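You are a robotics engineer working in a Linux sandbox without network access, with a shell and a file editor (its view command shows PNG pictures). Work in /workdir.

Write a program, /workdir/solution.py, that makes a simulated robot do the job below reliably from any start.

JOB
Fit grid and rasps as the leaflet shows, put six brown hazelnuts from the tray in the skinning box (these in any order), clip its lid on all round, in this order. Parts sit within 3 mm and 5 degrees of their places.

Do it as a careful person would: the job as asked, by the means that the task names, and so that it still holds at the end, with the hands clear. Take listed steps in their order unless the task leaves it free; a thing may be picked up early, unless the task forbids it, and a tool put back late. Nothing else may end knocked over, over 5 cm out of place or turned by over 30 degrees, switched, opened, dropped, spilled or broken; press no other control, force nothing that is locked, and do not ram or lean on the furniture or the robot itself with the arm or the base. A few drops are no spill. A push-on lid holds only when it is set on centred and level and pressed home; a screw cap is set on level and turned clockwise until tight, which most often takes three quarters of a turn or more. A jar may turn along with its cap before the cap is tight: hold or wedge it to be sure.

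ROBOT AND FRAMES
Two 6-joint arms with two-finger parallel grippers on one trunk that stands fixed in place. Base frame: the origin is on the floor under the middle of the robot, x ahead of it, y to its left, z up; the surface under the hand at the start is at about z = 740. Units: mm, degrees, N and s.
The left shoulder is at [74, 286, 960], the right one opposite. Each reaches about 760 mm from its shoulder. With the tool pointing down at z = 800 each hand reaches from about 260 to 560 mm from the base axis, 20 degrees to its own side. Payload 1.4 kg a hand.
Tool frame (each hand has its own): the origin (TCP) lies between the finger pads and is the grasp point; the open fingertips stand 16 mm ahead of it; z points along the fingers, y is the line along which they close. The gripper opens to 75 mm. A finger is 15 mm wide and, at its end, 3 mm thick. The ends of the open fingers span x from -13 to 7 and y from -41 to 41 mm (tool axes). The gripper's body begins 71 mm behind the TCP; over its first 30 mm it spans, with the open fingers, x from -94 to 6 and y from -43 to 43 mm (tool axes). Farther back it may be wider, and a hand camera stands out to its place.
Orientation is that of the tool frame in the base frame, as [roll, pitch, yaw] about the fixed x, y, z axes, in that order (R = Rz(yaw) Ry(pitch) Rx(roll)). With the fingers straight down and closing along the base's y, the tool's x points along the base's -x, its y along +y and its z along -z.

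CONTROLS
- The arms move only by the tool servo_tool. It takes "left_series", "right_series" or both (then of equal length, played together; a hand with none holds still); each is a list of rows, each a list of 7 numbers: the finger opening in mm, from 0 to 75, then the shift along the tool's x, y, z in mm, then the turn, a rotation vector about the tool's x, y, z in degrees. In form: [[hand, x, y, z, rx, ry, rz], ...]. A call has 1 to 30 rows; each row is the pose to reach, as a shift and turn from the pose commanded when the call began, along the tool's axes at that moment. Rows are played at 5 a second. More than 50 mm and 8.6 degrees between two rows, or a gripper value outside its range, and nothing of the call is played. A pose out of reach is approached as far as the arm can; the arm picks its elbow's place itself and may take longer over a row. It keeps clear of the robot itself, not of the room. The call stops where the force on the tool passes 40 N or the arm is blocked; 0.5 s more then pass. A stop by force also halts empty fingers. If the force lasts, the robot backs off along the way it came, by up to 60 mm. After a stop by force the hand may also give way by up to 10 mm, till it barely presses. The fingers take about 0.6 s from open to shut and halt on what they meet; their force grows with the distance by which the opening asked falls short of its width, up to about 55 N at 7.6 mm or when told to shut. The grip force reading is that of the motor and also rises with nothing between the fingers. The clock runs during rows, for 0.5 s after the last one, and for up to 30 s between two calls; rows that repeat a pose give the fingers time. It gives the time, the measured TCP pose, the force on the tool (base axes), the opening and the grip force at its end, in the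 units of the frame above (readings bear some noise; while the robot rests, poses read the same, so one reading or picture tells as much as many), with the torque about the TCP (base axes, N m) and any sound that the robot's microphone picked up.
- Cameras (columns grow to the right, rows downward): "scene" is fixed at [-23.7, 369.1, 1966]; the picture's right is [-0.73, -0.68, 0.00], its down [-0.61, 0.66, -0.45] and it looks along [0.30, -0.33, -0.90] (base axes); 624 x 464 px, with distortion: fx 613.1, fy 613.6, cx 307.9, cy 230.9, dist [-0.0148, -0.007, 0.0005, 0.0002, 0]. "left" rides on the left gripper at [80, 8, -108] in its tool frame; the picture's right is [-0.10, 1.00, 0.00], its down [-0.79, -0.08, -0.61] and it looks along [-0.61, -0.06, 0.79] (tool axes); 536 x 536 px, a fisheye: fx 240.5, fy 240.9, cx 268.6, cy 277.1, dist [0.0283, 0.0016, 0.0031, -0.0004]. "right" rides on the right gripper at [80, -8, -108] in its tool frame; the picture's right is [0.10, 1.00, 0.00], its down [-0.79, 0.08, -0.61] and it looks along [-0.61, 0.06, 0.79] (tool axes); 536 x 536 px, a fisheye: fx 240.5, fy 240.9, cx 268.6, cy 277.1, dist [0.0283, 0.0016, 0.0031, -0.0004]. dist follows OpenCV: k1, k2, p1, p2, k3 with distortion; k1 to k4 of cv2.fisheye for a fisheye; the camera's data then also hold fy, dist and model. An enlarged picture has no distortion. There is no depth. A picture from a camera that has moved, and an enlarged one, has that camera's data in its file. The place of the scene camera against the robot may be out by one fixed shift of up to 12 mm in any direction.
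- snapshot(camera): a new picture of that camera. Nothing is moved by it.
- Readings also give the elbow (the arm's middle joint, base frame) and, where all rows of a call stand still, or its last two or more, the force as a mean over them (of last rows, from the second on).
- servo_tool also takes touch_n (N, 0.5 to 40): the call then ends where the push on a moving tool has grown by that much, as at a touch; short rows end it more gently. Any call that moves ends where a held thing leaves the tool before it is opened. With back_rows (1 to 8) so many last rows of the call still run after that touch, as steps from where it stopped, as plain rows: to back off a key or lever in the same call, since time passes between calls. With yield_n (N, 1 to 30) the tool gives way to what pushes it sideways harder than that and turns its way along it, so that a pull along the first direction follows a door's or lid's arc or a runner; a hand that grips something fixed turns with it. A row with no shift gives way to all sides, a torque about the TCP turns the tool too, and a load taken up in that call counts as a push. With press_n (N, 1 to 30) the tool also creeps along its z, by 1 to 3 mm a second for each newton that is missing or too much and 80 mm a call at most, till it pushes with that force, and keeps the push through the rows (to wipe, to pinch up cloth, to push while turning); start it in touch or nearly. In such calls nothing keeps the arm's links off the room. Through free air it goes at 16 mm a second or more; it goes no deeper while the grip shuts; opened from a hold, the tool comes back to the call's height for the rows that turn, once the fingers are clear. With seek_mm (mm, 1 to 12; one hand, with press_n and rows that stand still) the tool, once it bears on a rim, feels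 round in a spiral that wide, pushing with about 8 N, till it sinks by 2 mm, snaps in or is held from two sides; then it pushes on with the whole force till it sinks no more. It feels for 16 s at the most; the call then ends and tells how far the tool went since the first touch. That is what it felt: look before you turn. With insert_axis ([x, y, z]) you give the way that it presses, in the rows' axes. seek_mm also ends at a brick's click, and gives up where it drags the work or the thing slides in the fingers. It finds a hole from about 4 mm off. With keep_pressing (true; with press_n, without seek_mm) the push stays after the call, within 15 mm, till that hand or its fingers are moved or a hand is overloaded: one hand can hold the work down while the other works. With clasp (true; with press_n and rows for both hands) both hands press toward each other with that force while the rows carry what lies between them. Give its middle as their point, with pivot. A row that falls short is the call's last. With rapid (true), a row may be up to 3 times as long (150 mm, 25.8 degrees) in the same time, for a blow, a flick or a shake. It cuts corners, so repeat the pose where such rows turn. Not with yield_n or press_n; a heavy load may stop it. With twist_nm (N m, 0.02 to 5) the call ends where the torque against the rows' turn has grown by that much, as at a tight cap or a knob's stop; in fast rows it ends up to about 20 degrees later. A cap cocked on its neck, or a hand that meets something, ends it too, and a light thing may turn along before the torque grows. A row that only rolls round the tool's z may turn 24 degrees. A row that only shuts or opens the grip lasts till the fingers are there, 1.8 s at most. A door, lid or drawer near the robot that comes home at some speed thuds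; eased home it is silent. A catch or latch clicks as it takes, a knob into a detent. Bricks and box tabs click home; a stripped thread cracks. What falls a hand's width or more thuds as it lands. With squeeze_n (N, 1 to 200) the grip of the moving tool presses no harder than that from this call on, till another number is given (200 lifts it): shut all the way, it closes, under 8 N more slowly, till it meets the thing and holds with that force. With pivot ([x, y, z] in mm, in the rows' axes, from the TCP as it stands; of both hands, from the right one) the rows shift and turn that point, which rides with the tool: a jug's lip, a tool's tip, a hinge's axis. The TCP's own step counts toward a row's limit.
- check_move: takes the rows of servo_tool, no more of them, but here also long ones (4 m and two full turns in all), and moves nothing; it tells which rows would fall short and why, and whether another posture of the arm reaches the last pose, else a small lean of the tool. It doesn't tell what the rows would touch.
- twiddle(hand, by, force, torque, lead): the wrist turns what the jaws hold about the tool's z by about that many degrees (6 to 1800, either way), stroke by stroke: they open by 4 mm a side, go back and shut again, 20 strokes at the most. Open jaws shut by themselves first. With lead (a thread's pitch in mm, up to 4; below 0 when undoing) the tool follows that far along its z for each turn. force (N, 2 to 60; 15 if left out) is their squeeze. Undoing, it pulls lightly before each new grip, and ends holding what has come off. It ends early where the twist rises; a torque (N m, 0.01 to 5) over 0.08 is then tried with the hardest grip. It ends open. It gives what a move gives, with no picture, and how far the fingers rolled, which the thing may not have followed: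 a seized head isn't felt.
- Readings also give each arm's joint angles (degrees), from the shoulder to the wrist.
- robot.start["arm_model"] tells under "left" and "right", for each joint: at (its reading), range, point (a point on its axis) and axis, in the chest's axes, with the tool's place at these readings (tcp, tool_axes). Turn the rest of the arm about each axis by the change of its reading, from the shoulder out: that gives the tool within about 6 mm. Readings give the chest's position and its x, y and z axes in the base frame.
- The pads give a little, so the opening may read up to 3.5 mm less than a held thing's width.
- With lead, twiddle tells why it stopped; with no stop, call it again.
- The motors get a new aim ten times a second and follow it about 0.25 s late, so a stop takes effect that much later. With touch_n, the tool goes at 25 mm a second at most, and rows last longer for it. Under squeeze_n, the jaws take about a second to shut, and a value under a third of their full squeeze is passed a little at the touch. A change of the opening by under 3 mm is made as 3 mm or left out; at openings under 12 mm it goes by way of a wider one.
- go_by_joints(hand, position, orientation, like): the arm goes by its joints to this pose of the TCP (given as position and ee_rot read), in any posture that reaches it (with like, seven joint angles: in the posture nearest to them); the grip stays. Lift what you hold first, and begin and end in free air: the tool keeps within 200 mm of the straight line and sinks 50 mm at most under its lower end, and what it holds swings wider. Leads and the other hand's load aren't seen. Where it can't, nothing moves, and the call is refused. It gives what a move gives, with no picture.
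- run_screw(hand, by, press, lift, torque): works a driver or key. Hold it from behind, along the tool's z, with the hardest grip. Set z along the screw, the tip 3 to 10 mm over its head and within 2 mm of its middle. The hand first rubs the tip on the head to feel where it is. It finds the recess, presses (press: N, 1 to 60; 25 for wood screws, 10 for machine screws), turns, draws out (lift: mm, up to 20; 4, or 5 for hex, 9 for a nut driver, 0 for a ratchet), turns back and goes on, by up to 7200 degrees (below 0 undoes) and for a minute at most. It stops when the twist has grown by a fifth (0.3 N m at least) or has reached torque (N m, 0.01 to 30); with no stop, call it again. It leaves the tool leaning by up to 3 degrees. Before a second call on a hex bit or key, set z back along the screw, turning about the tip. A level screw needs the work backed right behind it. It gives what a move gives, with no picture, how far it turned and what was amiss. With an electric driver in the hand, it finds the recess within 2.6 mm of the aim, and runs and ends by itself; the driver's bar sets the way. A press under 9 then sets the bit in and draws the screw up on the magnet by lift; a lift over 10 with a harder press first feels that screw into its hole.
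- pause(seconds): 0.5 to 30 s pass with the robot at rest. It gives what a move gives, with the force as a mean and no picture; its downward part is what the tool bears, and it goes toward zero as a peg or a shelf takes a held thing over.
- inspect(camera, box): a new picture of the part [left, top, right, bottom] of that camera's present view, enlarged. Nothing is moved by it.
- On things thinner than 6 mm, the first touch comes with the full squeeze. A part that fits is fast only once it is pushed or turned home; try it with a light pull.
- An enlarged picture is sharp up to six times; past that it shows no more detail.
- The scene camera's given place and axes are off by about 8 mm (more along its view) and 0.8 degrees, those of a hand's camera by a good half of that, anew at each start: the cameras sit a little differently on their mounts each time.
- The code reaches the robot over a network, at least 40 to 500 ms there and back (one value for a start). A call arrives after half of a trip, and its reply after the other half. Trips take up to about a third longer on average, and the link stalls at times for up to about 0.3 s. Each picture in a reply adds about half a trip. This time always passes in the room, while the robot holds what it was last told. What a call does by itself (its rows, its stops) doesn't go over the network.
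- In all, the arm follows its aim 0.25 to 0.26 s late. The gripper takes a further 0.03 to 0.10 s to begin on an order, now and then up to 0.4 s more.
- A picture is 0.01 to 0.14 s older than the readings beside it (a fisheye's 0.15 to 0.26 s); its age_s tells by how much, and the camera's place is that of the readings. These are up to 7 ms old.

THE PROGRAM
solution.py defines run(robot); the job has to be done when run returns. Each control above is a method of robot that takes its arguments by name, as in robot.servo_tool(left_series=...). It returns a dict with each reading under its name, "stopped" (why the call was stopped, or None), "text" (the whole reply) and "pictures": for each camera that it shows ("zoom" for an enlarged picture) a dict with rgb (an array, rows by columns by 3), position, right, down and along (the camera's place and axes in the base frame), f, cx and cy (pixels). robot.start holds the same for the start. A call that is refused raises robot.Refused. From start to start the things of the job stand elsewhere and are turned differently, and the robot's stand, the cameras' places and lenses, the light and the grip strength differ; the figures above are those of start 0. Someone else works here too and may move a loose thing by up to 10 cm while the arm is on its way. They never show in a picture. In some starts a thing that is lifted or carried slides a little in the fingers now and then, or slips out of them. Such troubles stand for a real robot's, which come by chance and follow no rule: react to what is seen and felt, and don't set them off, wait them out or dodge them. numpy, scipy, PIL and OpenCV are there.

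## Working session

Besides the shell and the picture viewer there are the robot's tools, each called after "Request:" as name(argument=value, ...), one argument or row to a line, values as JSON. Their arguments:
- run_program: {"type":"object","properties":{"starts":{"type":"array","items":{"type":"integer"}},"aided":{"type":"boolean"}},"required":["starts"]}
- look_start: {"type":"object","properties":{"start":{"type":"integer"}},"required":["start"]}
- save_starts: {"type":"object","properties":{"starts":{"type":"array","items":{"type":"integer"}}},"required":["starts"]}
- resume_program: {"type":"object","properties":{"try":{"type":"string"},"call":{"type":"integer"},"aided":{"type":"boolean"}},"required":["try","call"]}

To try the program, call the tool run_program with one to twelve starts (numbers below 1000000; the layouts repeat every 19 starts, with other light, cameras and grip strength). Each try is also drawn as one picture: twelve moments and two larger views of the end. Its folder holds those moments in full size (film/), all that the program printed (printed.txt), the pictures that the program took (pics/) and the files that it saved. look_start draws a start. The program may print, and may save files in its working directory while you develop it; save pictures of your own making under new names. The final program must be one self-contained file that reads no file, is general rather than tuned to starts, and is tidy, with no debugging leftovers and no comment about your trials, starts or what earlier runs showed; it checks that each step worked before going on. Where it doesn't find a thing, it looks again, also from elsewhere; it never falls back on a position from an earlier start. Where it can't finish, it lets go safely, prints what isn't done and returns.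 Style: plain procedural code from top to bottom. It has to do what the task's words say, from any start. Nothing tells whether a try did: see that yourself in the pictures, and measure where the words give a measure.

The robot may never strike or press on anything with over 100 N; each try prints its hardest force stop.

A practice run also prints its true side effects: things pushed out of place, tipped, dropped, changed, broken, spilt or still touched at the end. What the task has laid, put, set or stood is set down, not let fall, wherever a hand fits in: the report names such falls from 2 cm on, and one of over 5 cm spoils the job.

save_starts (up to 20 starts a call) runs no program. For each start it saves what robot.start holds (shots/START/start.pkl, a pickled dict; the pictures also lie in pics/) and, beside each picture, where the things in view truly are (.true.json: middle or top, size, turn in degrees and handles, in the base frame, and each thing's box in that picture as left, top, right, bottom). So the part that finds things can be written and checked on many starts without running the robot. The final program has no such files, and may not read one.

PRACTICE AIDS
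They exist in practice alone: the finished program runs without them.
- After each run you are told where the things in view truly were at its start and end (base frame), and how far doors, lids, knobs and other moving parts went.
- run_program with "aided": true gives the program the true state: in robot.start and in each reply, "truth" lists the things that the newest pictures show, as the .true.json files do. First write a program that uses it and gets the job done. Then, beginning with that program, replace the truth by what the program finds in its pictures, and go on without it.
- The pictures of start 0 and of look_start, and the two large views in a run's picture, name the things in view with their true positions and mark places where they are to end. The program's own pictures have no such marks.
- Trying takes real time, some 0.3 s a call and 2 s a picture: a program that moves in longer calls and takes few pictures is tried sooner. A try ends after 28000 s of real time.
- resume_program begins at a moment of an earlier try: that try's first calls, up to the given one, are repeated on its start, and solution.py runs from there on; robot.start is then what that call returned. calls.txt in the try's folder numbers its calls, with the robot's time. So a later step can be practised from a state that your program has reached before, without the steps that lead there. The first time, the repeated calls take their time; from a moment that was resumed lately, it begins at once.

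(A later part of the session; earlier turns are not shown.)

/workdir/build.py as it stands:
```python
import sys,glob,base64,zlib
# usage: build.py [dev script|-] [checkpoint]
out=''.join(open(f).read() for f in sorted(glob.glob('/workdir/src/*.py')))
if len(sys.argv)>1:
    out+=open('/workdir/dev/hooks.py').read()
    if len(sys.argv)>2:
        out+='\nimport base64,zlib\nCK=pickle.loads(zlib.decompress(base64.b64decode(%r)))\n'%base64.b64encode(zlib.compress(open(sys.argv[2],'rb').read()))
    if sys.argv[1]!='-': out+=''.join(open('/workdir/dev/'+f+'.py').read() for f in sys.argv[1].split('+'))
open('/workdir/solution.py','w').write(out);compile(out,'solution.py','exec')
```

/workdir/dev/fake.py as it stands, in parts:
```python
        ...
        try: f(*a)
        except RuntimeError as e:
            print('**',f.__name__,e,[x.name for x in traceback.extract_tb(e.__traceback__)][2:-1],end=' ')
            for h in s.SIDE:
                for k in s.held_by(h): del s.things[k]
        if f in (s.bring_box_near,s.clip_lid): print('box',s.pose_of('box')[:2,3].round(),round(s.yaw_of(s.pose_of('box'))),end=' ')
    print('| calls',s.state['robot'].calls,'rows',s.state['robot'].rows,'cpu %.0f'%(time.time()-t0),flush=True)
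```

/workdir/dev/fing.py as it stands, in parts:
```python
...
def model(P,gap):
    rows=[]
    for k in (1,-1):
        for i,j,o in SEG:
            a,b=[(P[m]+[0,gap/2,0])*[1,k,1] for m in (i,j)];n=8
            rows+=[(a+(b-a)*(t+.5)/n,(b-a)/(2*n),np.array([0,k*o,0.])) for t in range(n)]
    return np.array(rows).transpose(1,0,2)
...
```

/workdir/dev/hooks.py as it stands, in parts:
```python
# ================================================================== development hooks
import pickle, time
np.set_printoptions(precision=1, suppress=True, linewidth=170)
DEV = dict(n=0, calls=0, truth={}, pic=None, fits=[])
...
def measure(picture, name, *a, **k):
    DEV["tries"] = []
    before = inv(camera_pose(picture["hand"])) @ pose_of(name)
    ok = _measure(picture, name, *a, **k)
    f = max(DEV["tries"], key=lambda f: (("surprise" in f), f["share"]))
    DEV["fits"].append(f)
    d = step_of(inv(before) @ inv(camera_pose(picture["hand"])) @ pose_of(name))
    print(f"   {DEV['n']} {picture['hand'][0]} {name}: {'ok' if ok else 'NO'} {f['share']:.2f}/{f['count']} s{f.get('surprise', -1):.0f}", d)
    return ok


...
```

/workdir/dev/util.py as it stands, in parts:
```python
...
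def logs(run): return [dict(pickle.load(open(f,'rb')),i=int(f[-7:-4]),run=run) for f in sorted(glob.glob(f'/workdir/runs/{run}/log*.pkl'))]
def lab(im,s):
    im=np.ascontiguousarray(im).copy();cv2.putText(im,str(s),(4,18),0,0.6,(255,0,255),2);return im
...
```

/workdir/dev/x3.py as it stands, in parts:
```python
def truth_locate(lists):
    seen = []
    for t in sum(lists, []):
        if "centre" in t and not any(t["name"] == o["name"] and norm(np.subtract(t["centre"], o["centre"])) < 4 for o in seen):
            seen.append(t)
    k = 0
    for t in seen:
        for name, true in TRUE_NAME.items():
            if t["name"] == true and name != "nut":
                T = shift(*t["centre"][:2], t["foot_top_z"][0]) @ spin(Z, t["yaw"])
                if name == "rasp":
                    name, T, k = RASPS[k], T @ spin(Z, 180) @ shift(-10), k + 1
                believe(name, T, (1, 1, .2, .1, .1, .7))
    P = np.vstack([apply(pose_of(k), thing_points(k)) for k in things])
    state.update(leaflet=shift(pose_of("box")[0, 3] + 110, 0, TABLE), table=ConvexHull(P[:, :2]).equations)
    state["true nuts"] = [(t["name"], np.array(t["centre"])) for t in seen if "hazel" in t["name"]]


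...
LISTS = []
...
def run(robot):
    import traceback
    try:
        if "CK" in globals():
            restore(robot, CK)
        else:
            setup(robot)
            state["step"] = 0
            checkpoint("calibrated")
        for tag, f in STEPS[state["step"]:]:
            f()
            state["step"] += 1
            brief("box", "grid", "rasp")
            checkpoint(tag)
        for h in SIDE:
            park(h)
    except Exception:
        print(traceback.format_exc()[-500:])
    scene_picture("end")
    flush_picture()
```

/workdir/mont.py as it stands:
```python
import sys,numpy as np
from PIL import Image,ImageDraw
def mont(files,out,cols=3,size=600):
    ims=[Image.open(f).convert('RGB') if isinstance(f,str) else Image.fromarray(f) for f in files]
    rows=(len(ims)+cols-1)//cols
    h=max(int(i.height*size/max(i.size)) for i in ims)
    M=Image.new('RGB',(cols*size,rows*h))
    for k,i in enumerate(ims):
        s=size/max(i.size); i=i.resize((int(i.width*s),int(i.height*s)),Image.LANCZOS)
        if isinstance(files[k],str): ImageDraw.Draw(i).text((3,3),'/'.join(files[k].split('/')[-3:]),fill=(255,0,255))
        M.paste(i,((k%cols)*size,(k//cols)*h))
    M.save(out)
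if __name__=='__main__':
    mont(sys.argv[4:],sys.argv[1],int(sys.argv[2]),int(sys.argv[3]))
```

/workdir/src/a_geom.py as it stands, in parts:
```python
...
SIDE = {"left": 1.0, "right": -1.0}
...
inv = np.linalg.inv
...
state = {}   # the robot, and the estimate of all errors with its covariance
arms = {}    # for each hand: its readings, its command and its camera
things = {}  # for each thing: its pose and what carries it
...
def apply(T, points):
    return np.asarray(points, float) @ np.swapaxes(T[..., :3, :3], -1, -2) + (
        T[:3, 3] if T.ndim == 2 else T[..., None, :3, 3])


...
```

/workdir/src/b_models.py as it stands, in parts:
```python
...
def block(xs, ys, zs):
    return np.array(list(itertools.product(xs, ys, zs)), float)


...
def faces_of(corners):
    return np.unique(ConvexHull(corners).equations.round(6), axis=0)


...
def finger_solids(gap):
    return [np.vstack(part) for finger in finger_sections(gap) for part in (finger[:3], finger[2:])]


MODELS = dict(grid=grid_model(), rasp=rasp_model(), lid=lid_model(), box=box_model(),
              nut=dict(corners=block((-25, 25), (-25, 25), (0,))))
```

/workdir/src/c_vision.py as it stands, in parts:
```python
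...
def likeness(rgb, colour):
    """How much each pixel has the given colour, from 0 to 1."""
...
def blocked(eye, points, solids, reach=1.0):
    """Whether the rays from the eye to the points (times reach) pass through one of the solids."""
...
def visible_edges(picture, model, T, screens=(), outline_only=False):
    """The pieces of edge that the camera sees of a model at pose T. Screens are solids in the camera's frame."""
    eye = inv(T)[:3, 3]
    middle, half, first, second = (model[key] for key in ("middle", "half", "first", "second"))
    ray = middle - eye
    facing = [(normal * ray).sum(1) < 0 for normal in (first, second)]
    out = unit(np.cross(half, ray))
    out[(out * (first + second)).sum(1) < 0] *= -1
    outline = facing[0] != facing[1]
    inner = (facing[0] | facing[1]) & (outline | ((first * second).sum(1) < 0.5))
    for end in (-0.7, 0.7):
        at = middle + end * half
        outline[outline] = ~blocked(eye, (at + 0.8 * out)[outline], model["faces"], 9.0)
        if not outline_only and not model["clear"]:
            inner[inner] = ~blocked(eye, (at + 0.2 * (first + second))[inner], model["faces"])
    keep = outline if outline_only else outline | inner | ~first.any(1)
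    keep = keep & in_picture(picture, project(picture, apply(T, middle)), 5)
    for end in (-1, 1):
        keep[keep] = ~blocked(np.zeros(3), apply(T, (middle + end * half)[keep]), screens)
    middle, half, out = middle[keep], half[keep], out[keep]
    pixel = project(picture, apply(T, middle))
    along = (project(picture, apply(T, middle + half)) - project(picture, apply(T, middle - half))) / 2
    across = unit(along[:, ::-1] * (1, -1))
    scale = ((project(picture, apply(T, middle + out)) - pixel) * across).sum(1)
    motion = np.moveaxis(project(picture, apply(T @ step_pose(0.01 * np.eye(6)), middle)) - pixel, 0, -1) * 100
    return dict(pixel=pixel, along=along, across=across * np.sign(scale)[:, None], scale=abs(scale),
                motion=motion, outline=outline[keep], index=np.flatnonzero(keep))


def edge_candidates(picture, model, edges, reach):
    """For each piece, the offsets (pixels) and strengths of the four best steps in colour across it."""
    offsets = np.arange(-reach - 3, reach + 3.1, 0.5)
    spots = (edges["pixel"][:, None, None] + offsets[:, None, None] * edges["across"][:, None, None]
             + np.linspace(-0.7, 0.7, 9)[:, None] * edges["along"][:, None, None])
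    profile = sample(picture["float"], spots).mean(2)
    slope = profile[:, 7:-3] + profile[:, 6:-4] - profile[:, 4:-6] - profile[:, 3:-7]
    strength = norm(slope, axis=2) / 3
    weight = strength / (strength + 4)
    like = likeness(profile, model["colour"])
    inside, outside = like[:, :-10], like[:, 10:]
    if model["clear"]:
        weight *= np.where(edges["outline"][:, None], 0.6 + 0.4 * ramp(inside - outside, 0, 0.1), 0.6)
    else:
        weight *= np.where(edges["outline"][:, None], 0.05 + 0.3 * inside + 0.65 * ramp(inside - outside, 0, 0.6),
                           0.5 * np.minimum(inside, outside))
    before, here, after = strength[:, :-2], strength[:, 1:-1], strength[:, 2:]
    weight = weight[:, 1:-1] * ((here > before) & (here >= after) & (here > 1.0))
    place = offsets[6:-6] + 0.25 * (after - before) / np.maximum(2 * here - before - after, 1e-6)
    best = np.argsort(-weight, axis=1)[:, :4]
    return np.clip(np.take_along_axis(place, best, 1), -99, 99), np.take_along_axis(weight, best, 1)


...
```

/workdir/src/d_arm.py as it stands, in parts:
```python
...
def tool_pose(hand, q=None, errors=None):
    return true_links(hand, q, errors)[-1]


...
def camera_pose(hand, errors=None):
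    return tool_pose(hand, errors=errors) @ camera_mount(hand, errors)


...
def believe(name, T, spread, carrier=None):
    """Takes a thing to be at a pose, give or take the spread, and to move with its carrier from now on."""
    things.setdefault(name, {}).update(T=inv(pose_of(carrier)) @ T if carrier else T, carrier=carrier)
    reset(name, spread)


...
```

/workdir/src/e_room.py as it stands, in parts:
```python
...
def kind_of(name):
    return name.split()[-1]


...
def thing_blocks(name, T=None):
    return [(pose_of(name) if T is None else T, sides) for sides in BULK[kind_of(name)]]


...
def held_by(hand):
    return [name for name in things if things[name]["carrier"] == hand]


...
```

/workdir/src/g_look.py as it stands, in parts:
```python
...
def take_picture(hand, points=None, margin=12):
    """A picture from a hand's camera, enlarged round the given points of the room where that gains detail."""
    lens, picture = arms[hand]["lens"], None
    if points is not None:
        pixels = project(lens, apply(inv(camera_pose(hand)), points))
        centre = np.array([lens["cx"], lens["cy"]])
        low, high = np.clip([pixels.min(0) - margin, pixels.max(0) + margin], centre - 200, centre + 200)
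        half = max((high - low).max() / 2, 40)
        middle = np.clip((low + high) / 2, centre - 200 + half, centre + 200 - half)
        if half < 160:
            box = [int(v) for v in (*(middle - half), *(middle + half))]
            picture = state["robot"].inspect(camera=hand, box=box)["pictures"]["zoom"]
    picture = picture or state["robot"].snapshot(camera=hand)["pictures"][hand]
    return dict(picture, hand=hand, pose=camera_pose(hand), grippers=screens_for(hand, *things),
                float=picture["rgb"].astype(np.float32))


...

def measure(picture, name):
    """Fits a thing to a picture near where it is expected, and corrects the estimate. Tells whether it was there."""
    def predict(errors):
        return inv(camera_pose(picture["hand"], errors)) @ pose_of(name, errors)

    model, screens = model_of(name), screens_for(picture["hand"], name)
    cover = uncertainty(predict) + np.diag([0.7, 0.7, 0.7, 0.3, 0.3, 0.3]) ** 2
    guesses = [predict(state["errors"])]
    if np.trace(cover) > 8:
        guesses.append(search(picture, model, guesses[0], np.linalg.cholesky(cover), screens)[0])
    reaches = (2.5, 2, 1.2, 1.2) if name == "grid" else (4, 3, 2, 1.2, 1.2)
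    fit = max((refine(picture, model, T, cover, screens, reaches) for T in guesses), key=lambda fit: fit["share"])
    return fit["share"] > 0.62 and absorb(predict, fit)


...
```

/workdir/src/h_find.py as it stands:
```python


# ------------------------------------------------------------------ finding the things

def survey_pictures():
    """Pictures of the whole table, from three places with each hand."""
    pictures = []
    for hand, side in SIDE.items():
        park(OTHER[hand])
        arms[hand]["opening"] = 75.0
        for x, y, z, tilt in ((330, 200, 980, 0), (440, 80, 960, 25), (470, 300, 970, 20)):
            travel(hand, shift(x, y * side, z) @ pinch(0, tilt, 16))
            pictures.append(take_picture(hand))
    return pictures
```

Request:
run_program(
  starts=[0,9],
  aided=true,
)

```text
start 0: the program ran to its end; ended at 93 s after 53 calls; force stops 0; side effects: none; picture: runs/013_start0/film.png
truly, at the start (base frame, mm): skinning box middle [437.0, 41.0, 775.0], turned -90.0 degrees; grid middle [281.0, 40.0, 764.0], turned -85.0 degrees; rasp plate middle [491.0, -122.0, 776.0], turned -110.0 degrees; rasp plate middle [471.0, -179.0, 776.0], turned -110.0 degrees; brown hazelnut middle [352.0, -242.0, 749.0], turned 151.0 degrees; skinning box inside top [437.0, 41.0, 755.0], turned -90.0 degrees; brown hazelnut middle [295.0, -240.0, 749.0], turned 16.0 degrees; brown hazelnut middle [356.0, -205.0, 749.0], turned -100.0 degrees; brown hazelnut middle [325.0, -222.0, 749.0], turned 127.0 degrees; brown hazelnut middle [326.0, -182.0, 749.0], turned -63.0 degrees; brown hazelnut middle [295.0, -158.0, 749.0], turned 124.0 degrees; skinning box lid middle [464.0, 268.0, 757.0], turned -174.0 degrees; burnt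 hazelnut middle [290.0, -200.0, 749.0], turned 179.0 degrees; tray middle [322.0, -203.0, 748.0], turned -90.0 degrees; burnt hazelnut middle [354.0, -163.0, 749.0], turned -116.0 degrees; skinning box right clip middle [361.0, 257.0, 746.0], turned to 0.0 degrees (shut 0.0, open 90.0)
truly, at the end (base frame, mm): skinning box middle [437.0, 41.0, 775.0], turned -90.0 degrees; grid middle [306.0, 116.0, 764.0], turned -81.0 degrees; rasp plate middle [491.0, -122.0, 776.0], turned -110.0 degrees; rasp plate middle [471.0, -179.0, 776.0], turned -110.0 degrees; brown hazelnut middle [352.0, -242.0, 749.0], turned 151.0 degrees; skinning box inside top [437.0, 41.0, 755.0], turned -90.0 degrees; brown hazelnut middle [295.0, -240.0, 749.0], turned 16.0 degrees; brown hazelnut middle [356.0, -205.0, 749.0], turned -100.0 degrees; brown hazelnut middle [325.0, -222.0, 749.0], turned 127.0 degrees; brown hazelnut middle [326.0, -182.0, 749.0], turned -63.0 degrees; brown hazelnut middle [295.0, -158.0, 749.0], turned 124.0 degrees; skinning box lid middle [464.0, 268.0, 757.0], turned -174.0 degrees; burnt hazelnut middle [354.0, -163.0, 749.0], turned -116.0 degrees; skinning box right clip middle [361.0, 257.0, 746.0], turned to 0.0 degrees (shut 0.0, open 90.0); skinning box back clip middle [472.0, 195.0, 746.0], turned to 0.0 degrees (shut 0.0, open 90.0); burnt hazelnut middle [290.0, -200.0, 749.0], turned 179.0 degrees
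truly, parts that move: skinning box right clip turns from 0 (shut) to 90 (open) degrees: 0 at the start, 0 to 0 on the way, 0 at the end; skinning box back clip turns from 0 (shut) to 90 (open) degrees: 0 at the start, 0 to 0 on the way, 0 at the end; skinning box front clip turns from 0 (shut) to 90 (open) degrees: 0 at the start, 0 to 0 on the way, 0 at the end; skinning box left clip turns from 0 (shut) to 90 (open) degrees: 0 at the start, 0 to 0 on the way, 0 at the end
   18 r grid: ok 1.00/224 s4 [-22.5   0.6   5.6   2.8   2.8   1.4]
   20 r box: ok 0.88/248 s7 [ 7.3  2.7 -2.   0.  -0.1 -0.3]
   22 r box: ok 0.86/231 s3 [-2.  -1.4 -0.4 -0.3  0.6  0.4]
   24 r grid: ok 0.98/224 s2 [-0.5 -0.2  0.5 -0.  -0.1  0.1]
   29 l grid: ok 1.00/224 s1 [ 4.  -2.1  1.   0.1  0.1  1.6]
   31 l box: ok 0.86/194 s4 [-2.9  3.1  1.1  0.4 -0.1  0.4]
   33 l box: ok 0.82/230 s3 [ 2.1  0.5  0.8 -0.1 -0.6 -0.2]
   35 l grid: ok 1.00/227 s1 [ 0.2 -1.1 -0.2 -0.1  0.  -0.2]
== checkpoint calibrated call 49 t 83.5
   52 l grid: NO 0.29/63 s-1 [-0.  0.  0. -0.  0.  0.]
   52 l grid: NO 0.44/99 s-1 [-0.  0.  0. -0.  0.  0.]
Traceback (most recent call last):
  File "solution.py", line 1462, in run
    f()
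    ~^^
  File "solution.py", line 1009, in fit_grid
    take("grid", hand, *grip)
    ~~~~^^^^^^^^^^^^^^^^^^^^^
  File "solution.py", line 934, in take
    require(find_again(hand, name), f"the {name} isn't where it was")
    ~~~~~~~^^^^^^^^^^^^^^^^^^^^^^^^^^^^^^^^^^^^^^^^^^^^^^^^^^^^^^^^^^
  File "solution.py", line 616, in require
    raise RuntimeError(complaint)
RuntimeError: the grid isn't where it was

start 9: the program ran to its end; ended at 150 s after 80 calls; force stops 0; side effects: none; picture: runs/013_start9/film.png
truly, at the start (base frame, mm): skinning box middle [506.0, -85.0, 775.0], turned -79.0 degrees; grid middle [343.0, -80.0, 764.0], turned -86.0 degrees; rasp plate middle [515.0, -249.0, 776.0], turned -86.0 degrees; rasp plate middle [520.0, -309.0, 776.0], turned -86.0 degrees; brown hazelnut middle [384.0, -346.0, 749.0], turned 149.0 degrees; skinning box inside top [506.0, -85.0, 755.0], turned -79.0 degrees; brown hazelnut middle [390.0, -309.0, 749.0], turned -103.0 degrees; brown hazelnut middle [361.0, -285.0, 749.0], turned -65.0 degrees; brown hazelnut middle [358.0, -325.0, 749.0], turned 125.0 degrees; brown hazelnut middle [328.0, -343.0, 749.0], turned 14.0 degrees; brown hazelnut middle [331.0, -260.0, 749.0], turned 122.0 degrees; skinning box lid middle [409.0, 149.0, 757.0], turned 71.0 degrees; skinning box left clip middle [375.0, 51.0, 746.0], turned to 0.0 degrees (shut 0.0, open 90.0); burnt hazelnut middle [324.0, -302.0, 749.0], turned 176.0 degrees; skinning box back clip middle [340.0, 173.0, 746.0], turned to 0.0 degrees (shut 0.0, open 90.0); tray middle [356.0, -306.0, 748.0], turned -92.0 degrees
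truly, at the end (base frame, mm): skinning box middle [506.0, -85.0, 775.0], turned -79.0 degrees; grid middle [507.0, -85.0, 768.0], turned -79.0 degrees; rasp plate middle [515.0, -249.0, 776.0], turned -86.0 degrees; rasp plate middle [520.0, -309.0, 776.0], turned -86.0 degrees; brown hazelnut middle [384.0, -346.0, 749.0], turned 149.0 degrees; skinning box inside top [506.0, -85.0, 755.0], turned -79.0 degrees; brown hazelnut middle [390.0, -309.0, 749.0], turned -103.0 degrees; brown hazelnut middle [361.0, -285.0, 749.0], turned -65.0 degrees; brown hazelnut middle [358.0, -325.0, 749.0], turned 125.0 degrees; brown hazelnut middle [328.0, -343.0, 749.0], turned 14.0 degrees; brown hazelnut middle [331.0, -260.0, 749.0], turned 122.0 degrees; skinning box lid middle [409.0, 149.0, 757.0], turned 71.0 degrees; skinning box left clip middle [375.0, 51.0, 746.0], turned to 0.0 degrees (shut 0.0, open 90.0); plate rack middle [518.0, -281.0, 759.0], turned -86.0 degrees; burnt hazelnut middle [390.0, -267.0, 749.0], turned -118.0 degrees; leaflet middle [711.0, -144.0, 873.0], turned -91.0 degrees
truly, parts that move: skinning box left clip turns from 0 (shut) to 90 (open) degrees: 0 at the start, 0 to 0 on the way, 0 at the end; skinning box back clip turns from 0 (shut) to 90 (open) degrees: 0 at the start, 0 to 0 on the way, 0 at the end; skinning box right clip turns from 0 (shut) to 90 (open) degrees: 0 at the start, 0 to 0 on the way, 0 at the end; skinning box front clip turns from 0 (shut) to 90 (open) degrees: 0 at the start, 0 to 0 on the way, 0 at the end
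   18 r grid: ok 1.00/229 s2 [-13.   -4.9   2.3  -0.1   3.   -0.7]
   20 r box: ok 0.91/257 s7 [ 3.2  0.8 -0.5 -0.2  0.8 -0.4]
   22 r box: ok 0.88/250 s2 [-2.3 -0.5  0.1 -0.2  0.2  0.3]
   24 r grid: ok 1.00/228 s2 [ 1.   1.3 -0.3  0.2 -0.2  0.1]
   29 l grid: ok 1.00/204 s7 [29.9  5.7 12.6  5.3 -3.  -3.5]
   31 l box: ok 0.81/211 s11 [-5.3  5.  -0.8  0.9 -0.3  0.1]
   33 l box: ok 0.92/268 s3 [-2.1  2.8  0.3  0.2  0.2  0.3]
   35 l grid: ok 1.00/215 s2 [ 1.4 -0.9  1.  -0.  -0.2 -0.1]
== checkpoint calibrated call 49 t 99.4
   51 r grid: ok 0.96/215 s1 [ 0.5  0.4  0.4  0.2 -0.   0. ]
   53 r grid: ok 0.91/194 s1 [ 0.5  0.4  0.1  0.1  0.  -0.1]
   57 r grid: ok 0.93/176 s0 [ 0.2  0.6 -0.   0.2  0.  -0. ]
   59 r grid: ok 0.95/179 s0 [ 0.1  0.  -0.1  0.  -0.1 -0. ]
   59 r box: ok 0.90/149 s2 [ 1.5 -0.   0.1 -0.1 -0.  -0.2]
   61 r grid: ok 0.93/176 s0 [ 0. -0. -0. -0. -0. -0.]
   61 r box: ok 0.90/180 s1 [ 0.4 -0.1  0.  -0.1 -0.   0. ]
   66 r grid: ok 0.93/175 s0 [ 0. -0. -0.  0. -0.  0.]
   66 r box: ok 0.92/183 s0 [-0.1  0.   0.4  0.   0.  -0. ]
   71 r grid: ok 0.95/179 s1 [ 0.1 -0.  -0.1 -0.1 -0.1 -0. ]
   71 r box: ok 0.86/192 s0 [-0.1 -0.3 -0.2 -0.   0.   0. ]
   77 r box: ok 0.92/217 s2 [-1.2 -0.8  0.2 -0.1 -0.   0.2]
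   77 r grid: NO 0.45/100 s-1 [-0.  0.  0. -0.  0.  0.]
   77 r grid: NO 0.45/100 s-1 [-0.  0.  0. -0.  0.  0.]
   T box [506, -85, 775] -79.0 0; grid [507, -85, 768] -79.0 0; rasp plate [515, -249, 776] -86.0 0; rasp plate [520, -309, 776] -86.0 0; lid [409, 149, 757] 71.0 0; left clip   0.0;
== checkpoint grid call 77 t 145.1
   79 r grid: NO 0.55/123 s-1 [ 0. -0.  0. -0. -0.  0.]
   79 r grid: NO 0.55/123 s-1 [ 0. -0.  0. -0. -0.  0.]
g_box_near
    slide_box("grid", post_grips(), rate)
    ~~~~~~~~~^^^^^^^^^^^^^^^^^^^^^^^^^^^^
  File "solution.py", line 1113, in slide_box
    take(handle, hand, *grip)
    ~~~~^^^^^^^^^^^^^^^^^^^^^
  File "solution.py", line 934, in take
    require(find_again(hand, name), f"the {name} isn't where it was")
    ~~~~~~~^^^^^^^^^^^^^^^^^^^^^^^^^^^^^^^^^^^^^^^^^^^^^^^^^^^^^^^^^^
  File "solution.py", line 616, in require
    raise RuntimeError(complaint)
RuntimeError: the grid isn't where it was
```

```bash
cd /workdir && python3 mont.py v/a.png 3 560 runs/013_start9/o0{71,77,79}.jpg && cd dev && python3 - <<'E'
from util import *
ims=[]
for r in ('013_start0','013_start9'):
    L=[l for l in logs(r) if 37<=l['i']<=49]
    ims+=[lab(l['pic']['rgb'][:430],l['i']) for l in L]
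mont(ims,'../v/b.png',6,330)
E
```

```text
(no output)
```

View /workdir/v/a.png

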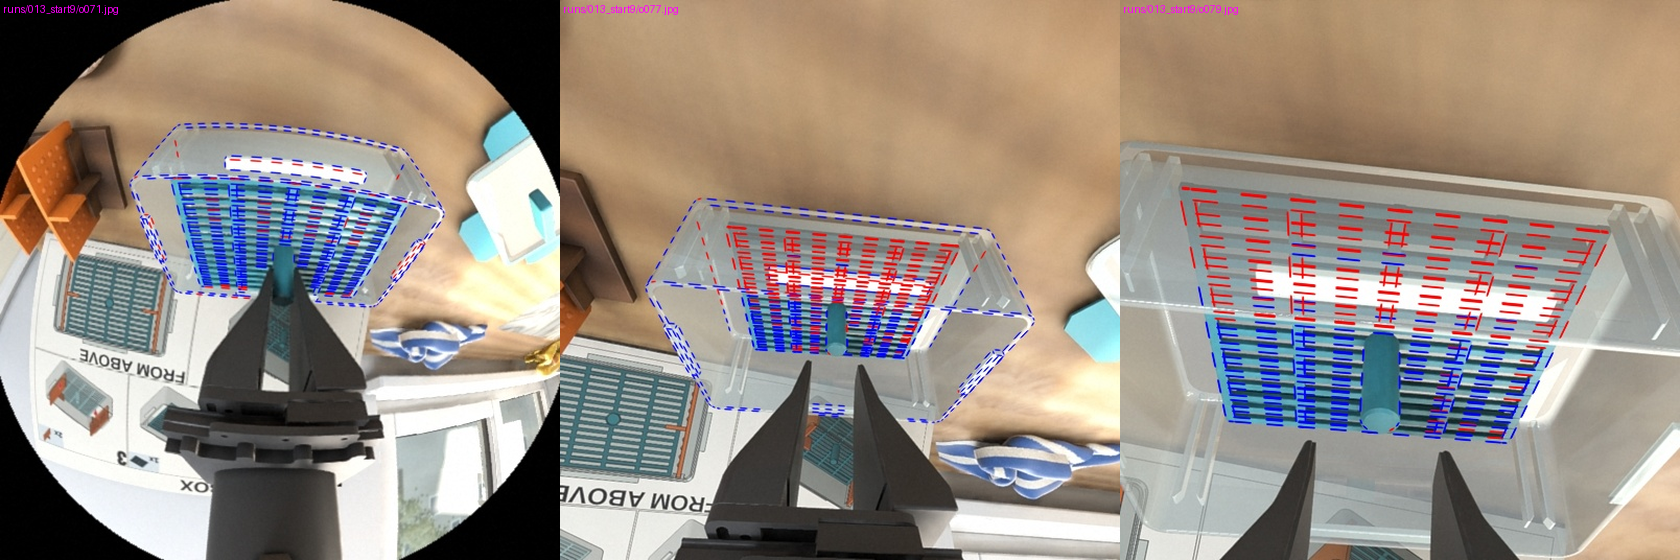

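View /workdir/v/b.png

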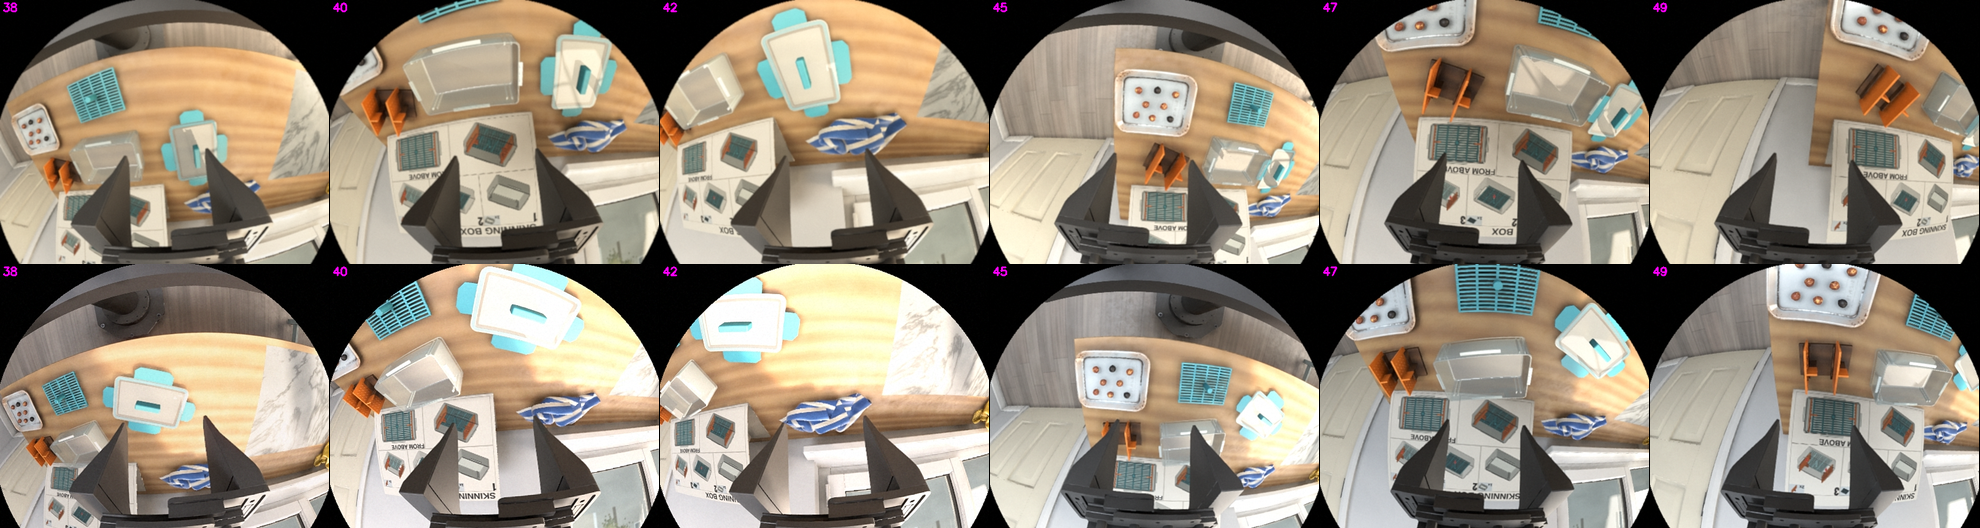

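```bash
cd /workdir && python3 - <<'E'
p='src/c_vision.py';s=open(p).read()
s=s.replace('''                motion=motion, outline=outline[keep], index=np.flatnonzero(keep))''','''                motion=motion, outline=outline[keep], veiled=blocked(np.zeros(3), apply(T, middle), picture["veil"]))''')
s=s.replace('''    like = likeness(profile, model["colour"])
''','''    haze = 0.75 * profile.min((1, 2)) * (edges["veiled"] & (not model["clear"]))
    like = likeness(profile - haze[:, None, None], model["colour"])
''')
open(p,'w').write(s)
p='src/g_look.py';s=open(p).read()
a=s.index('    return dict(picture, hand=hand');b=s.index('def measure')
s=s[:a]+'''    camera = camera_pose(hand)
    grippers = [faces_of(apply(inv(camera) @ tool_pose(owner), solid)) for owner in SIDE
                for solid in finger_solids(arms[owner]["gap"]) + [block((-100, 8), (-62, 62), (-200, -58))]]
    return dict(picture, hand=hand, pose=camera, grippers=grippers, veil=solids_of(things.keys() & {"box"}, camera),
                float=picture["rgb"].astype(np.float32))


def solids_of(names, camera):
    return [faces_of(apply(inv(camera) @ T, block(*sides))) for name in names for T, sides in thing_blocks(name)]


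def model_of(name):
    return things[name].get("model", MODELS[kind_of(name)])


def screens_for(picture, name):
    """The solids, in the camera's frame, that may hide a thing: the two grippers and the other parts."""
    others = [other for other in things if other != name and kind_of(other) in ("grid", "rasp", "rack", "lid")]
    return picture["grippers"] + solids_of(others, picture["pose"])


'''+s[b:]
s=s.replace('screens_for(picture["hand"], name)','screens_for(picture, name)')
open(p,'w').write(s)
p='src/h_find.py';s=open(p).read()
s=s.replace('((330, 200, 980, 0), (440, 80, 960, 25), (470, 300, 970, 20))','((330, 200, 990, 0), (430, 90, 985, 22), (460, 330, 995, 14))')
open(p,'w').write(s)
p='dev/x3.py';s=open(p).read()
s=s.replace('''            f()
            state["step"]''','''            try:
                f()
            except RuntimeError as e:
                if "isn't where" not in str(e) or held_by("left") + held_by("right"):
                    raise
                print("RETRY", e)
                LISTS.clear()
                survey_pictures()
                truth_locate(LISTS)
                f()
            state["step"]''')
s=s.replace('''                believe(name, T, (1, 1, .2, .1, .1, .7))
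''','''                if name not in things or not things[name]["carrier"]:
                    believe(name, T, (1, 1, .2, .1, .1, .7))
''')
open(p,'w').write(s)
p='dev/hooks.py';s=open(p).read()
s=s.replace('''    print(f"   {DEV['n']} {picture['hand'][0]} {name}: {'ok' if ok else 'NO'} {f['share']:.2f}/{f['count']} s{f.get('surprise', -1):.0f}", d)''','''    print(f"   {DEV['n']} {picture['hand'][0]} {name}: {'ok' if ok else 'NO'} {f['share']:.2f}/{f['count']} s{f.get('surprise', -1):.0f}", *d.round(1))''')
s=s.replace('import pickle, time\n','''import pickle, time, builtins


def print(*a, **k):
    with open("log.txt", "a") as f:
        builtins.print(*a, **k, file=f)
    if not str(a[0] if a else "").startswith("   "):
        builtins.print(*a, **k)


''')
open(p,'w').write(s)
E
python3 build.py x3
```

```text
(no output)
```

Request:
run_program(
  starts=[1,9,16],
  aided=true,
)

```text
start 1: the program ran to its end; ended at 200 s after 125 calls; force stops 0; side effects: none; picture: runs/014_start1/film.png
truly, at the start (base frame, mm): skinning box middle [485.0, 71.0, 775.0], turned -88.0 degrees; grid middle [296.0, 96.0, 764.0], turned -172.0 degrees; rasp plate middle [482.0, -102.0, 776.0], turned -90.0 degrees; rasp plate middle [482.0, -162.0, 776.0], turned -90.0 degrees; brown hazelnut middle [306.0, -121.0, 749.0], turned -59.0 degrees; skinning box inside top [485.0, 71.0, 755.0], turned -88.0 degrees; brown hazelnut middle [280.0, -182.0, 749.0], turned 20.0 degrees; brown hazelnut middle [309.0, -160.0, 749.0], turned 132.0 degrees; brown hazelnut middle [337.0, -179.0, 749.0], turned 155.0 degrees; brown hazelnut middle [339.0, -141.0, 749.0], turned -96.0 degrees; brown hazelnut middle [274.0, -99.0, 749.0], turned 128.0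 degrees; skinning box lid middle [389.0, 319.0, 757.0], turned 118.0 degrees; tray middle [305.0, -142.0, 748.0], turned -85.0 degrees; burnt hazelnut middle [272.0, -141.0, 749.0], turned -177.0 degrees; burnt hazelnut middle [333.0, -99.0, 749.0], turned -112.0 degrees; skinning box back clip middle [325.0, 284.0, 746.0], turned to 0.0 degrees (shut 0.0, open 90.0)
truly, at the end (base frame, mm): skinning box middle [485.0, 71.0, 775.0], turned -87.0 degrees; grid middle [486.0, 70.0, 768.0], turned 93.0 degrees; rasp plate middle [482.0, -102.0, 776.0], turned -90.0 degrees; rasp plate middle [482.0, -162.0, 776.0], turned -90.0 degrees; brown hazelnut middle [306.0, -121.0, 749.0], turned -59.0 degrees; skinning box inside top [485.0, 71.0, 755.0], turned -87.0 degrees; brown hazelnut middle [280.0, -182.0, 749.0], turned 20.0 degrees; brown hazelnut middle [309.0, -160.0, 749.0], turned 132.0 degrees; brown hazelnut middle [337.0, -179.0, 749.0], turned 155.0 degrees; brown hazelnut middle [339.0, -141.0, 749.0], turned -96.0 degrees; brown hazelnut middle [274.0, -99.0, 749.0], turned 128.0 degrees; skinning box lid middle [389.0, 319.0, 757.0], turned 118.0 degrees; skinning box left clip middle [439.0, 229.0, 746.0], turned to 0.0 degrees (shut 0.0, open 90.0); leaflet middle [674.0, 53.0, 873.0], turned -89.0 degrees; plate rack middle [482.0, -134.0, 759.0], turned -90.0 degrees; burnt hazelnut middle [333.0, -99.0, 749.0], turned -112.0 degrees
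truly, parts that move: skinning box back clip turns from 0 (shut) to 90 (open) degrees: 0 at the start, 0 to 0 on the way, 0 at the end; skinning box left clip turns from 0 (shut) to 90 (open) degrees: 0 at the start, 0 to 0 on the way, 0 at the end; skinning box front clip turns from 0 (shut) to 90 (open) degrees: 0 at the start, 0 to 0 on the way, 0 at the end; skinning box right clip turns from 0 (shut) to 90 (open) degrees: 0 at the start, 0 to 0 on the way, 0 at the end
== checkpoint calibrated call 49 t 83.2
== checkpoint grid call 105 t 164.9
RETRY the grid isn't where it was
g_box_near
    slide_box("grid", post_grips(), rate)
    ~~~~~~~~~^^^^^^^^^^^^^^^^^^^^^^^^^^^^
  File "solution.py", line 1114, in slide_box
    take(handle, hand, *grip)
    ~~~~^^^^^^^^^^^^^^^^^^^^^
  File "solution.py", line 935, in take
    require(find_again(hand, name), f"the {name} isn't where it was")
    ~~~~~~~^^^^^^^^^^^^^^^^^^^^^^^^^^^^^^^^^^^^^^^^^^^^^^^^^^^^^^^^^^
  File "solution.py", line 617, in require
    raise RuntimeError(complaint)
RuntimeError: the grid isn't where it was

start 9: the program ran to its end; ended at 205 s after 118 calls; force stops 0; side effects: skin grid is still touched; picture: runs/014_start9/film.png
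truly, at the start (base frame, mm): skinning box middle [506.0, -85.0, 775.0], turned -79.0 degrees; grid middle [343.0, -80.0, 764.0], turned -86.0 degrees; rasp plate middle [515.0, -249.0, 776.0], turned -86.0 degrees; rasp plate middle [520.0, -309.0, 776.0], turned -86.0 degrees; brown hazelnut middle [384.0, -346.0, 749.0], turned 149.0 degrees; skinning box inside top [506.0, -85.0, 755.0], turned -79.0 degrees; brown hazelnut middle [390.0, -309.0, 749.0], turned -103.0 degrees; brown hazelnut middle [361.0, -285.0, 749.0], turned -65.0 degrees; brown hazelnut middle [358.0, -325.0, 749.0], turned 125.0 degrees; brown hazelnut middle [328.0, -343.0, 749.0], turned 14.0 degrees; brown hazelnut middle [331.0, -260.0, 749.0], turned 122.0 degrees; skinning box lid middle [409.0, 149.0, 757.0], turned 71.0 degrees; skinning box left clip middle [375.0, 51.0, 746.0], turned to 0.0 degrees (shut 0.0, open 90.0); burnt hazelnut middle [324.0, -302.0, 749.0], turned 176.0 degrees; skinning box back clip middle [340.0, 173.0, 746.0], turned to 0.0 degrees (shut 0.0, open 90.0); tray middle [356.0, -306.0, 748.0], turned -92.0 degrees
truly, at the end (base frame, mm): skinning box middle [507.0, -84.0, 775.0], turned -79.0 degrees; grid middle [508.0, -82.0, 810.0], turned -79.0 degrees; rasp plate middle [515.0, -249.0, 776.0], turned -86.0 degrees; rasp plate middle [520.0, -309.0, 776.0], turned -86.0 degrees; brown hazelnut middle [384.0, -346.0, 749.0], turned 149.0 degrees; skinning box inside top [507.0, -84.0, 755.0], turned -79.0 degrees; brown hazelnut middle [390.0, -309.0, 749.0], turned -103.0 degrees; brown hazelnut middle [361.0, -285.0, 749.0], turned -65.0 degrees; brown hazelnut middle [358.0, -325.0, 749.0], turned 125.0 degrees; brown hazelnut middle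 [328.0, -343.0, 749.0], turned 14.0 degrees; brown hazelnut middle [331.0, -260.0, 749.0], turned 122.0 degrees; skinning box lid middle [409.0, 149.0, 757.0], turned 71.0 degrees; leaflet middle [711.0, -144.0, 873.0], turned -91.0 degrees; skinning box left clip middle [375.0, 51.0, 746.0], turned to 0.0 degrees (shut 0.0, open 90.0); plate rack middle [518.0, -281.0, 759.0], turned -86.0 degrees; skinning box front clip middle [479.0, 125.0, 746.0], turned to 0.0 degrees (shut 0.0, open 90.0)
truly, parts that move: skinning box left clip turns from 0 (shut) to 90 (open) degrees: 0 at the start, 0 to 0 on the way, 0 at the end; skinning box back clip turns from 0 (shut) to 90 (open) degrees: 0 at the start, 0 to 0 on the way, 0 at the end; skinning box right clip turns from 0 (shut) to 90 (open) degrees: 0 at the start, 0 to 0 on the way, 0 at the end; skinning box front clip turns from 0 (shut) to 90 (open) degrees: 0 at the start, 0 to 0 on the way, 0 at the end
== checkpoint calibrated call 49 t 100.2
eback (most recent call last):
  File "solution.py", line 1474, in run
    f()
    ~^^
  File "solution.py", line 1013, in fit_grid
    lower_into_box(hand, "grid", seat, (71, 62, 48))
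    ~~~~~~~~~~~~~~^^^^^^^^^^^^^^^^^^^^^^^^^^^^^^^^^^
  File "solution.py", line 998, in lower_into_box
    require(nudges, f"the {name} doesn't go in")
    ~~~~~~~^^^^^^^^^^^^^^^^^^^^^^^^^^^^^^^^^^^^^
  File "solution.py", line 617, in require
    raise RuntimeError(complaint)
RuntimeError: the grid doesn't go in

start 16: the program ran to its end; ended at 455 s after 277 calls; force stops 0; side effects: skin lid is still touched; picture: runs/014_start16/film.png
truly, at the start (base frame, mm): skinning box middle [445.0, 82.0, 775.0], turned -92.0 degrees; grid middle [290.0, 73.0, 764.0], turned -109.0 degrees; rasp plate middle [465.0, -72.0, 776.0], turned -82.0 degrees; rasp plate middle [491.0, -236.0, 768.0], turned 113.0 degrees; brown hazelnut middle [273.0, -166.0, 749.0], turned 18.0 degrees; skinning box inside top [445.0, 82.0, 755.0], turned -92.0 degrees; brown hazelnut middle [330.0, -165.0, 749.0], turned 153.0 degrees; brown hazelnut middle [333.0, -128.0, 749.0], turned -98.0 degrees; brown hazelnut middle [302.0, -106.0, 749.0], turned -61.0 degrees; brown hazelnut middle [302.0, -146.0, 749.0], turned 129.0 degrees; brown hazelnut middle [270.0, -83.0, 749.0], turned 126.0 degrees; skinning box lid middle [437.0, 334.0, 757.0], turned 127.0 degrees; tray middle [299.0, -127.0, 748.0], turned -88.0 degrees; burnt hazelnut middle [266.0, -125.0, 749.0], turned -179.0 degrees; burnt hazelnut middle [329.0, -86.0, 749.0], turned -114.0 degrees; plate rack middle [469.0, -104.0, 759.0], turned -82.0 degrees
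truly, at the end (base frame, mm): skinning box middle [358.0, 83.0, 775.0], turned -91.0 degrees; grid middle [358.0, 83.0, 768.0], turned -91.0 degrees; rasp plate middle [356.0, 24.0, 772.0], turned -91.0 degrees; rasp plate middle [359.0, 143.0, 772.0], turned 89.0 degrees; brown hazelnut middle [361.0, 58.0, 762.0], turned 76.0 degrees; skinning box inside top [358.0, 83.0, 755.0], turned -91.0 degrees; brown hazelnut middle [330.0, 82.0, 762.0], turned 124.0 degrees; brown hazelnut middle [371.0, 134.0, 762.0], turned -42.0 degrees; brown hazelnut middle [369.0, 70.0, 762.0], turned -180.0 degrees; brown hazelnut middle [363.0, 103.0, 762.0], turned -175.0 degrees; skinning box lid middle [356.0, 84.0, 849.0], turned 88.0 degrees; skinning box front clip middle [429.0, 82.0, 837.0], turned to 0.0 degrees (shut 0.0, open 90.0); skinning box back clip middle [282.0, 86.0, 838.0], turned to 0.0 degrees (shut 0.0, open 90.0); skinning box left clip middle [353.0, -20.0, 838.0], turned to 0.0 degrees (shut 0.0, open 90.0); skinning box right clip middle [359.0, 187.0, 837.0], turned to 0.0 degrees (shut 0.0, open 90.0); burnt hazelnut middle [327.0, -83.0, 749.0], turned -114.0 degrees
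truly, parts that move: skinning box back clip turns from 0 (shut) to 90 (open) degrees: 0 at the start, 0 to 0 on the way, 0 at the end; skinning box left clip turns from 0 (shut) to 90 (open) degrees: 0 at the start, 0 to 0 on the way, 0 at the end; skinning box right clip turns from 0 (shut) to 90 (open) degrees: 0 at the start, 0 to 0 on the way, 0 at the end; skinning box front clip turns from 0 (shut) to 90 (open) degrees: 0 at the start, 0 to 0 on the way, 0 at the end
== checkpoint calibrated call 49 t 84.2
== checkpoint grid call 81 t 128.0
== checkpoint near call 92 t 146.0
== checkpoint rasp1 call 125 t 192.9
== checkpoint rasp2 call 154 t 233.5
nuts in 1
nuts in 2
nuts in 3
nuts in 4
nuts in 5
nuts in 6
== checkpoint nuts call 263 t 430.0
ast):
  File "solution.py", line 1474, in run
    f()
    ~^^
  File "solution.py", line 1185, in fit_lid
    lower_into_box(hand, "lid", seat, (10,))
    ~~~~~~~~~~~~~~^^^^^^^^^^^^^^^^^^^^^^^^^^
  File "solution.py", line 988, in lower_into_box
    require(watch(hand, name, "box"), "the box isn't where it was")
    ~~~~~~~^^^^^^^^^^^^^^^^^^^^^^^^^^^^^^^^^^^^^^^^^^^^^^^^^^^^^^^^
  File "solution.py", line 617, in require
    raise RuntimeError(complaint)
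RuntimeError: the box isn't where it was
```

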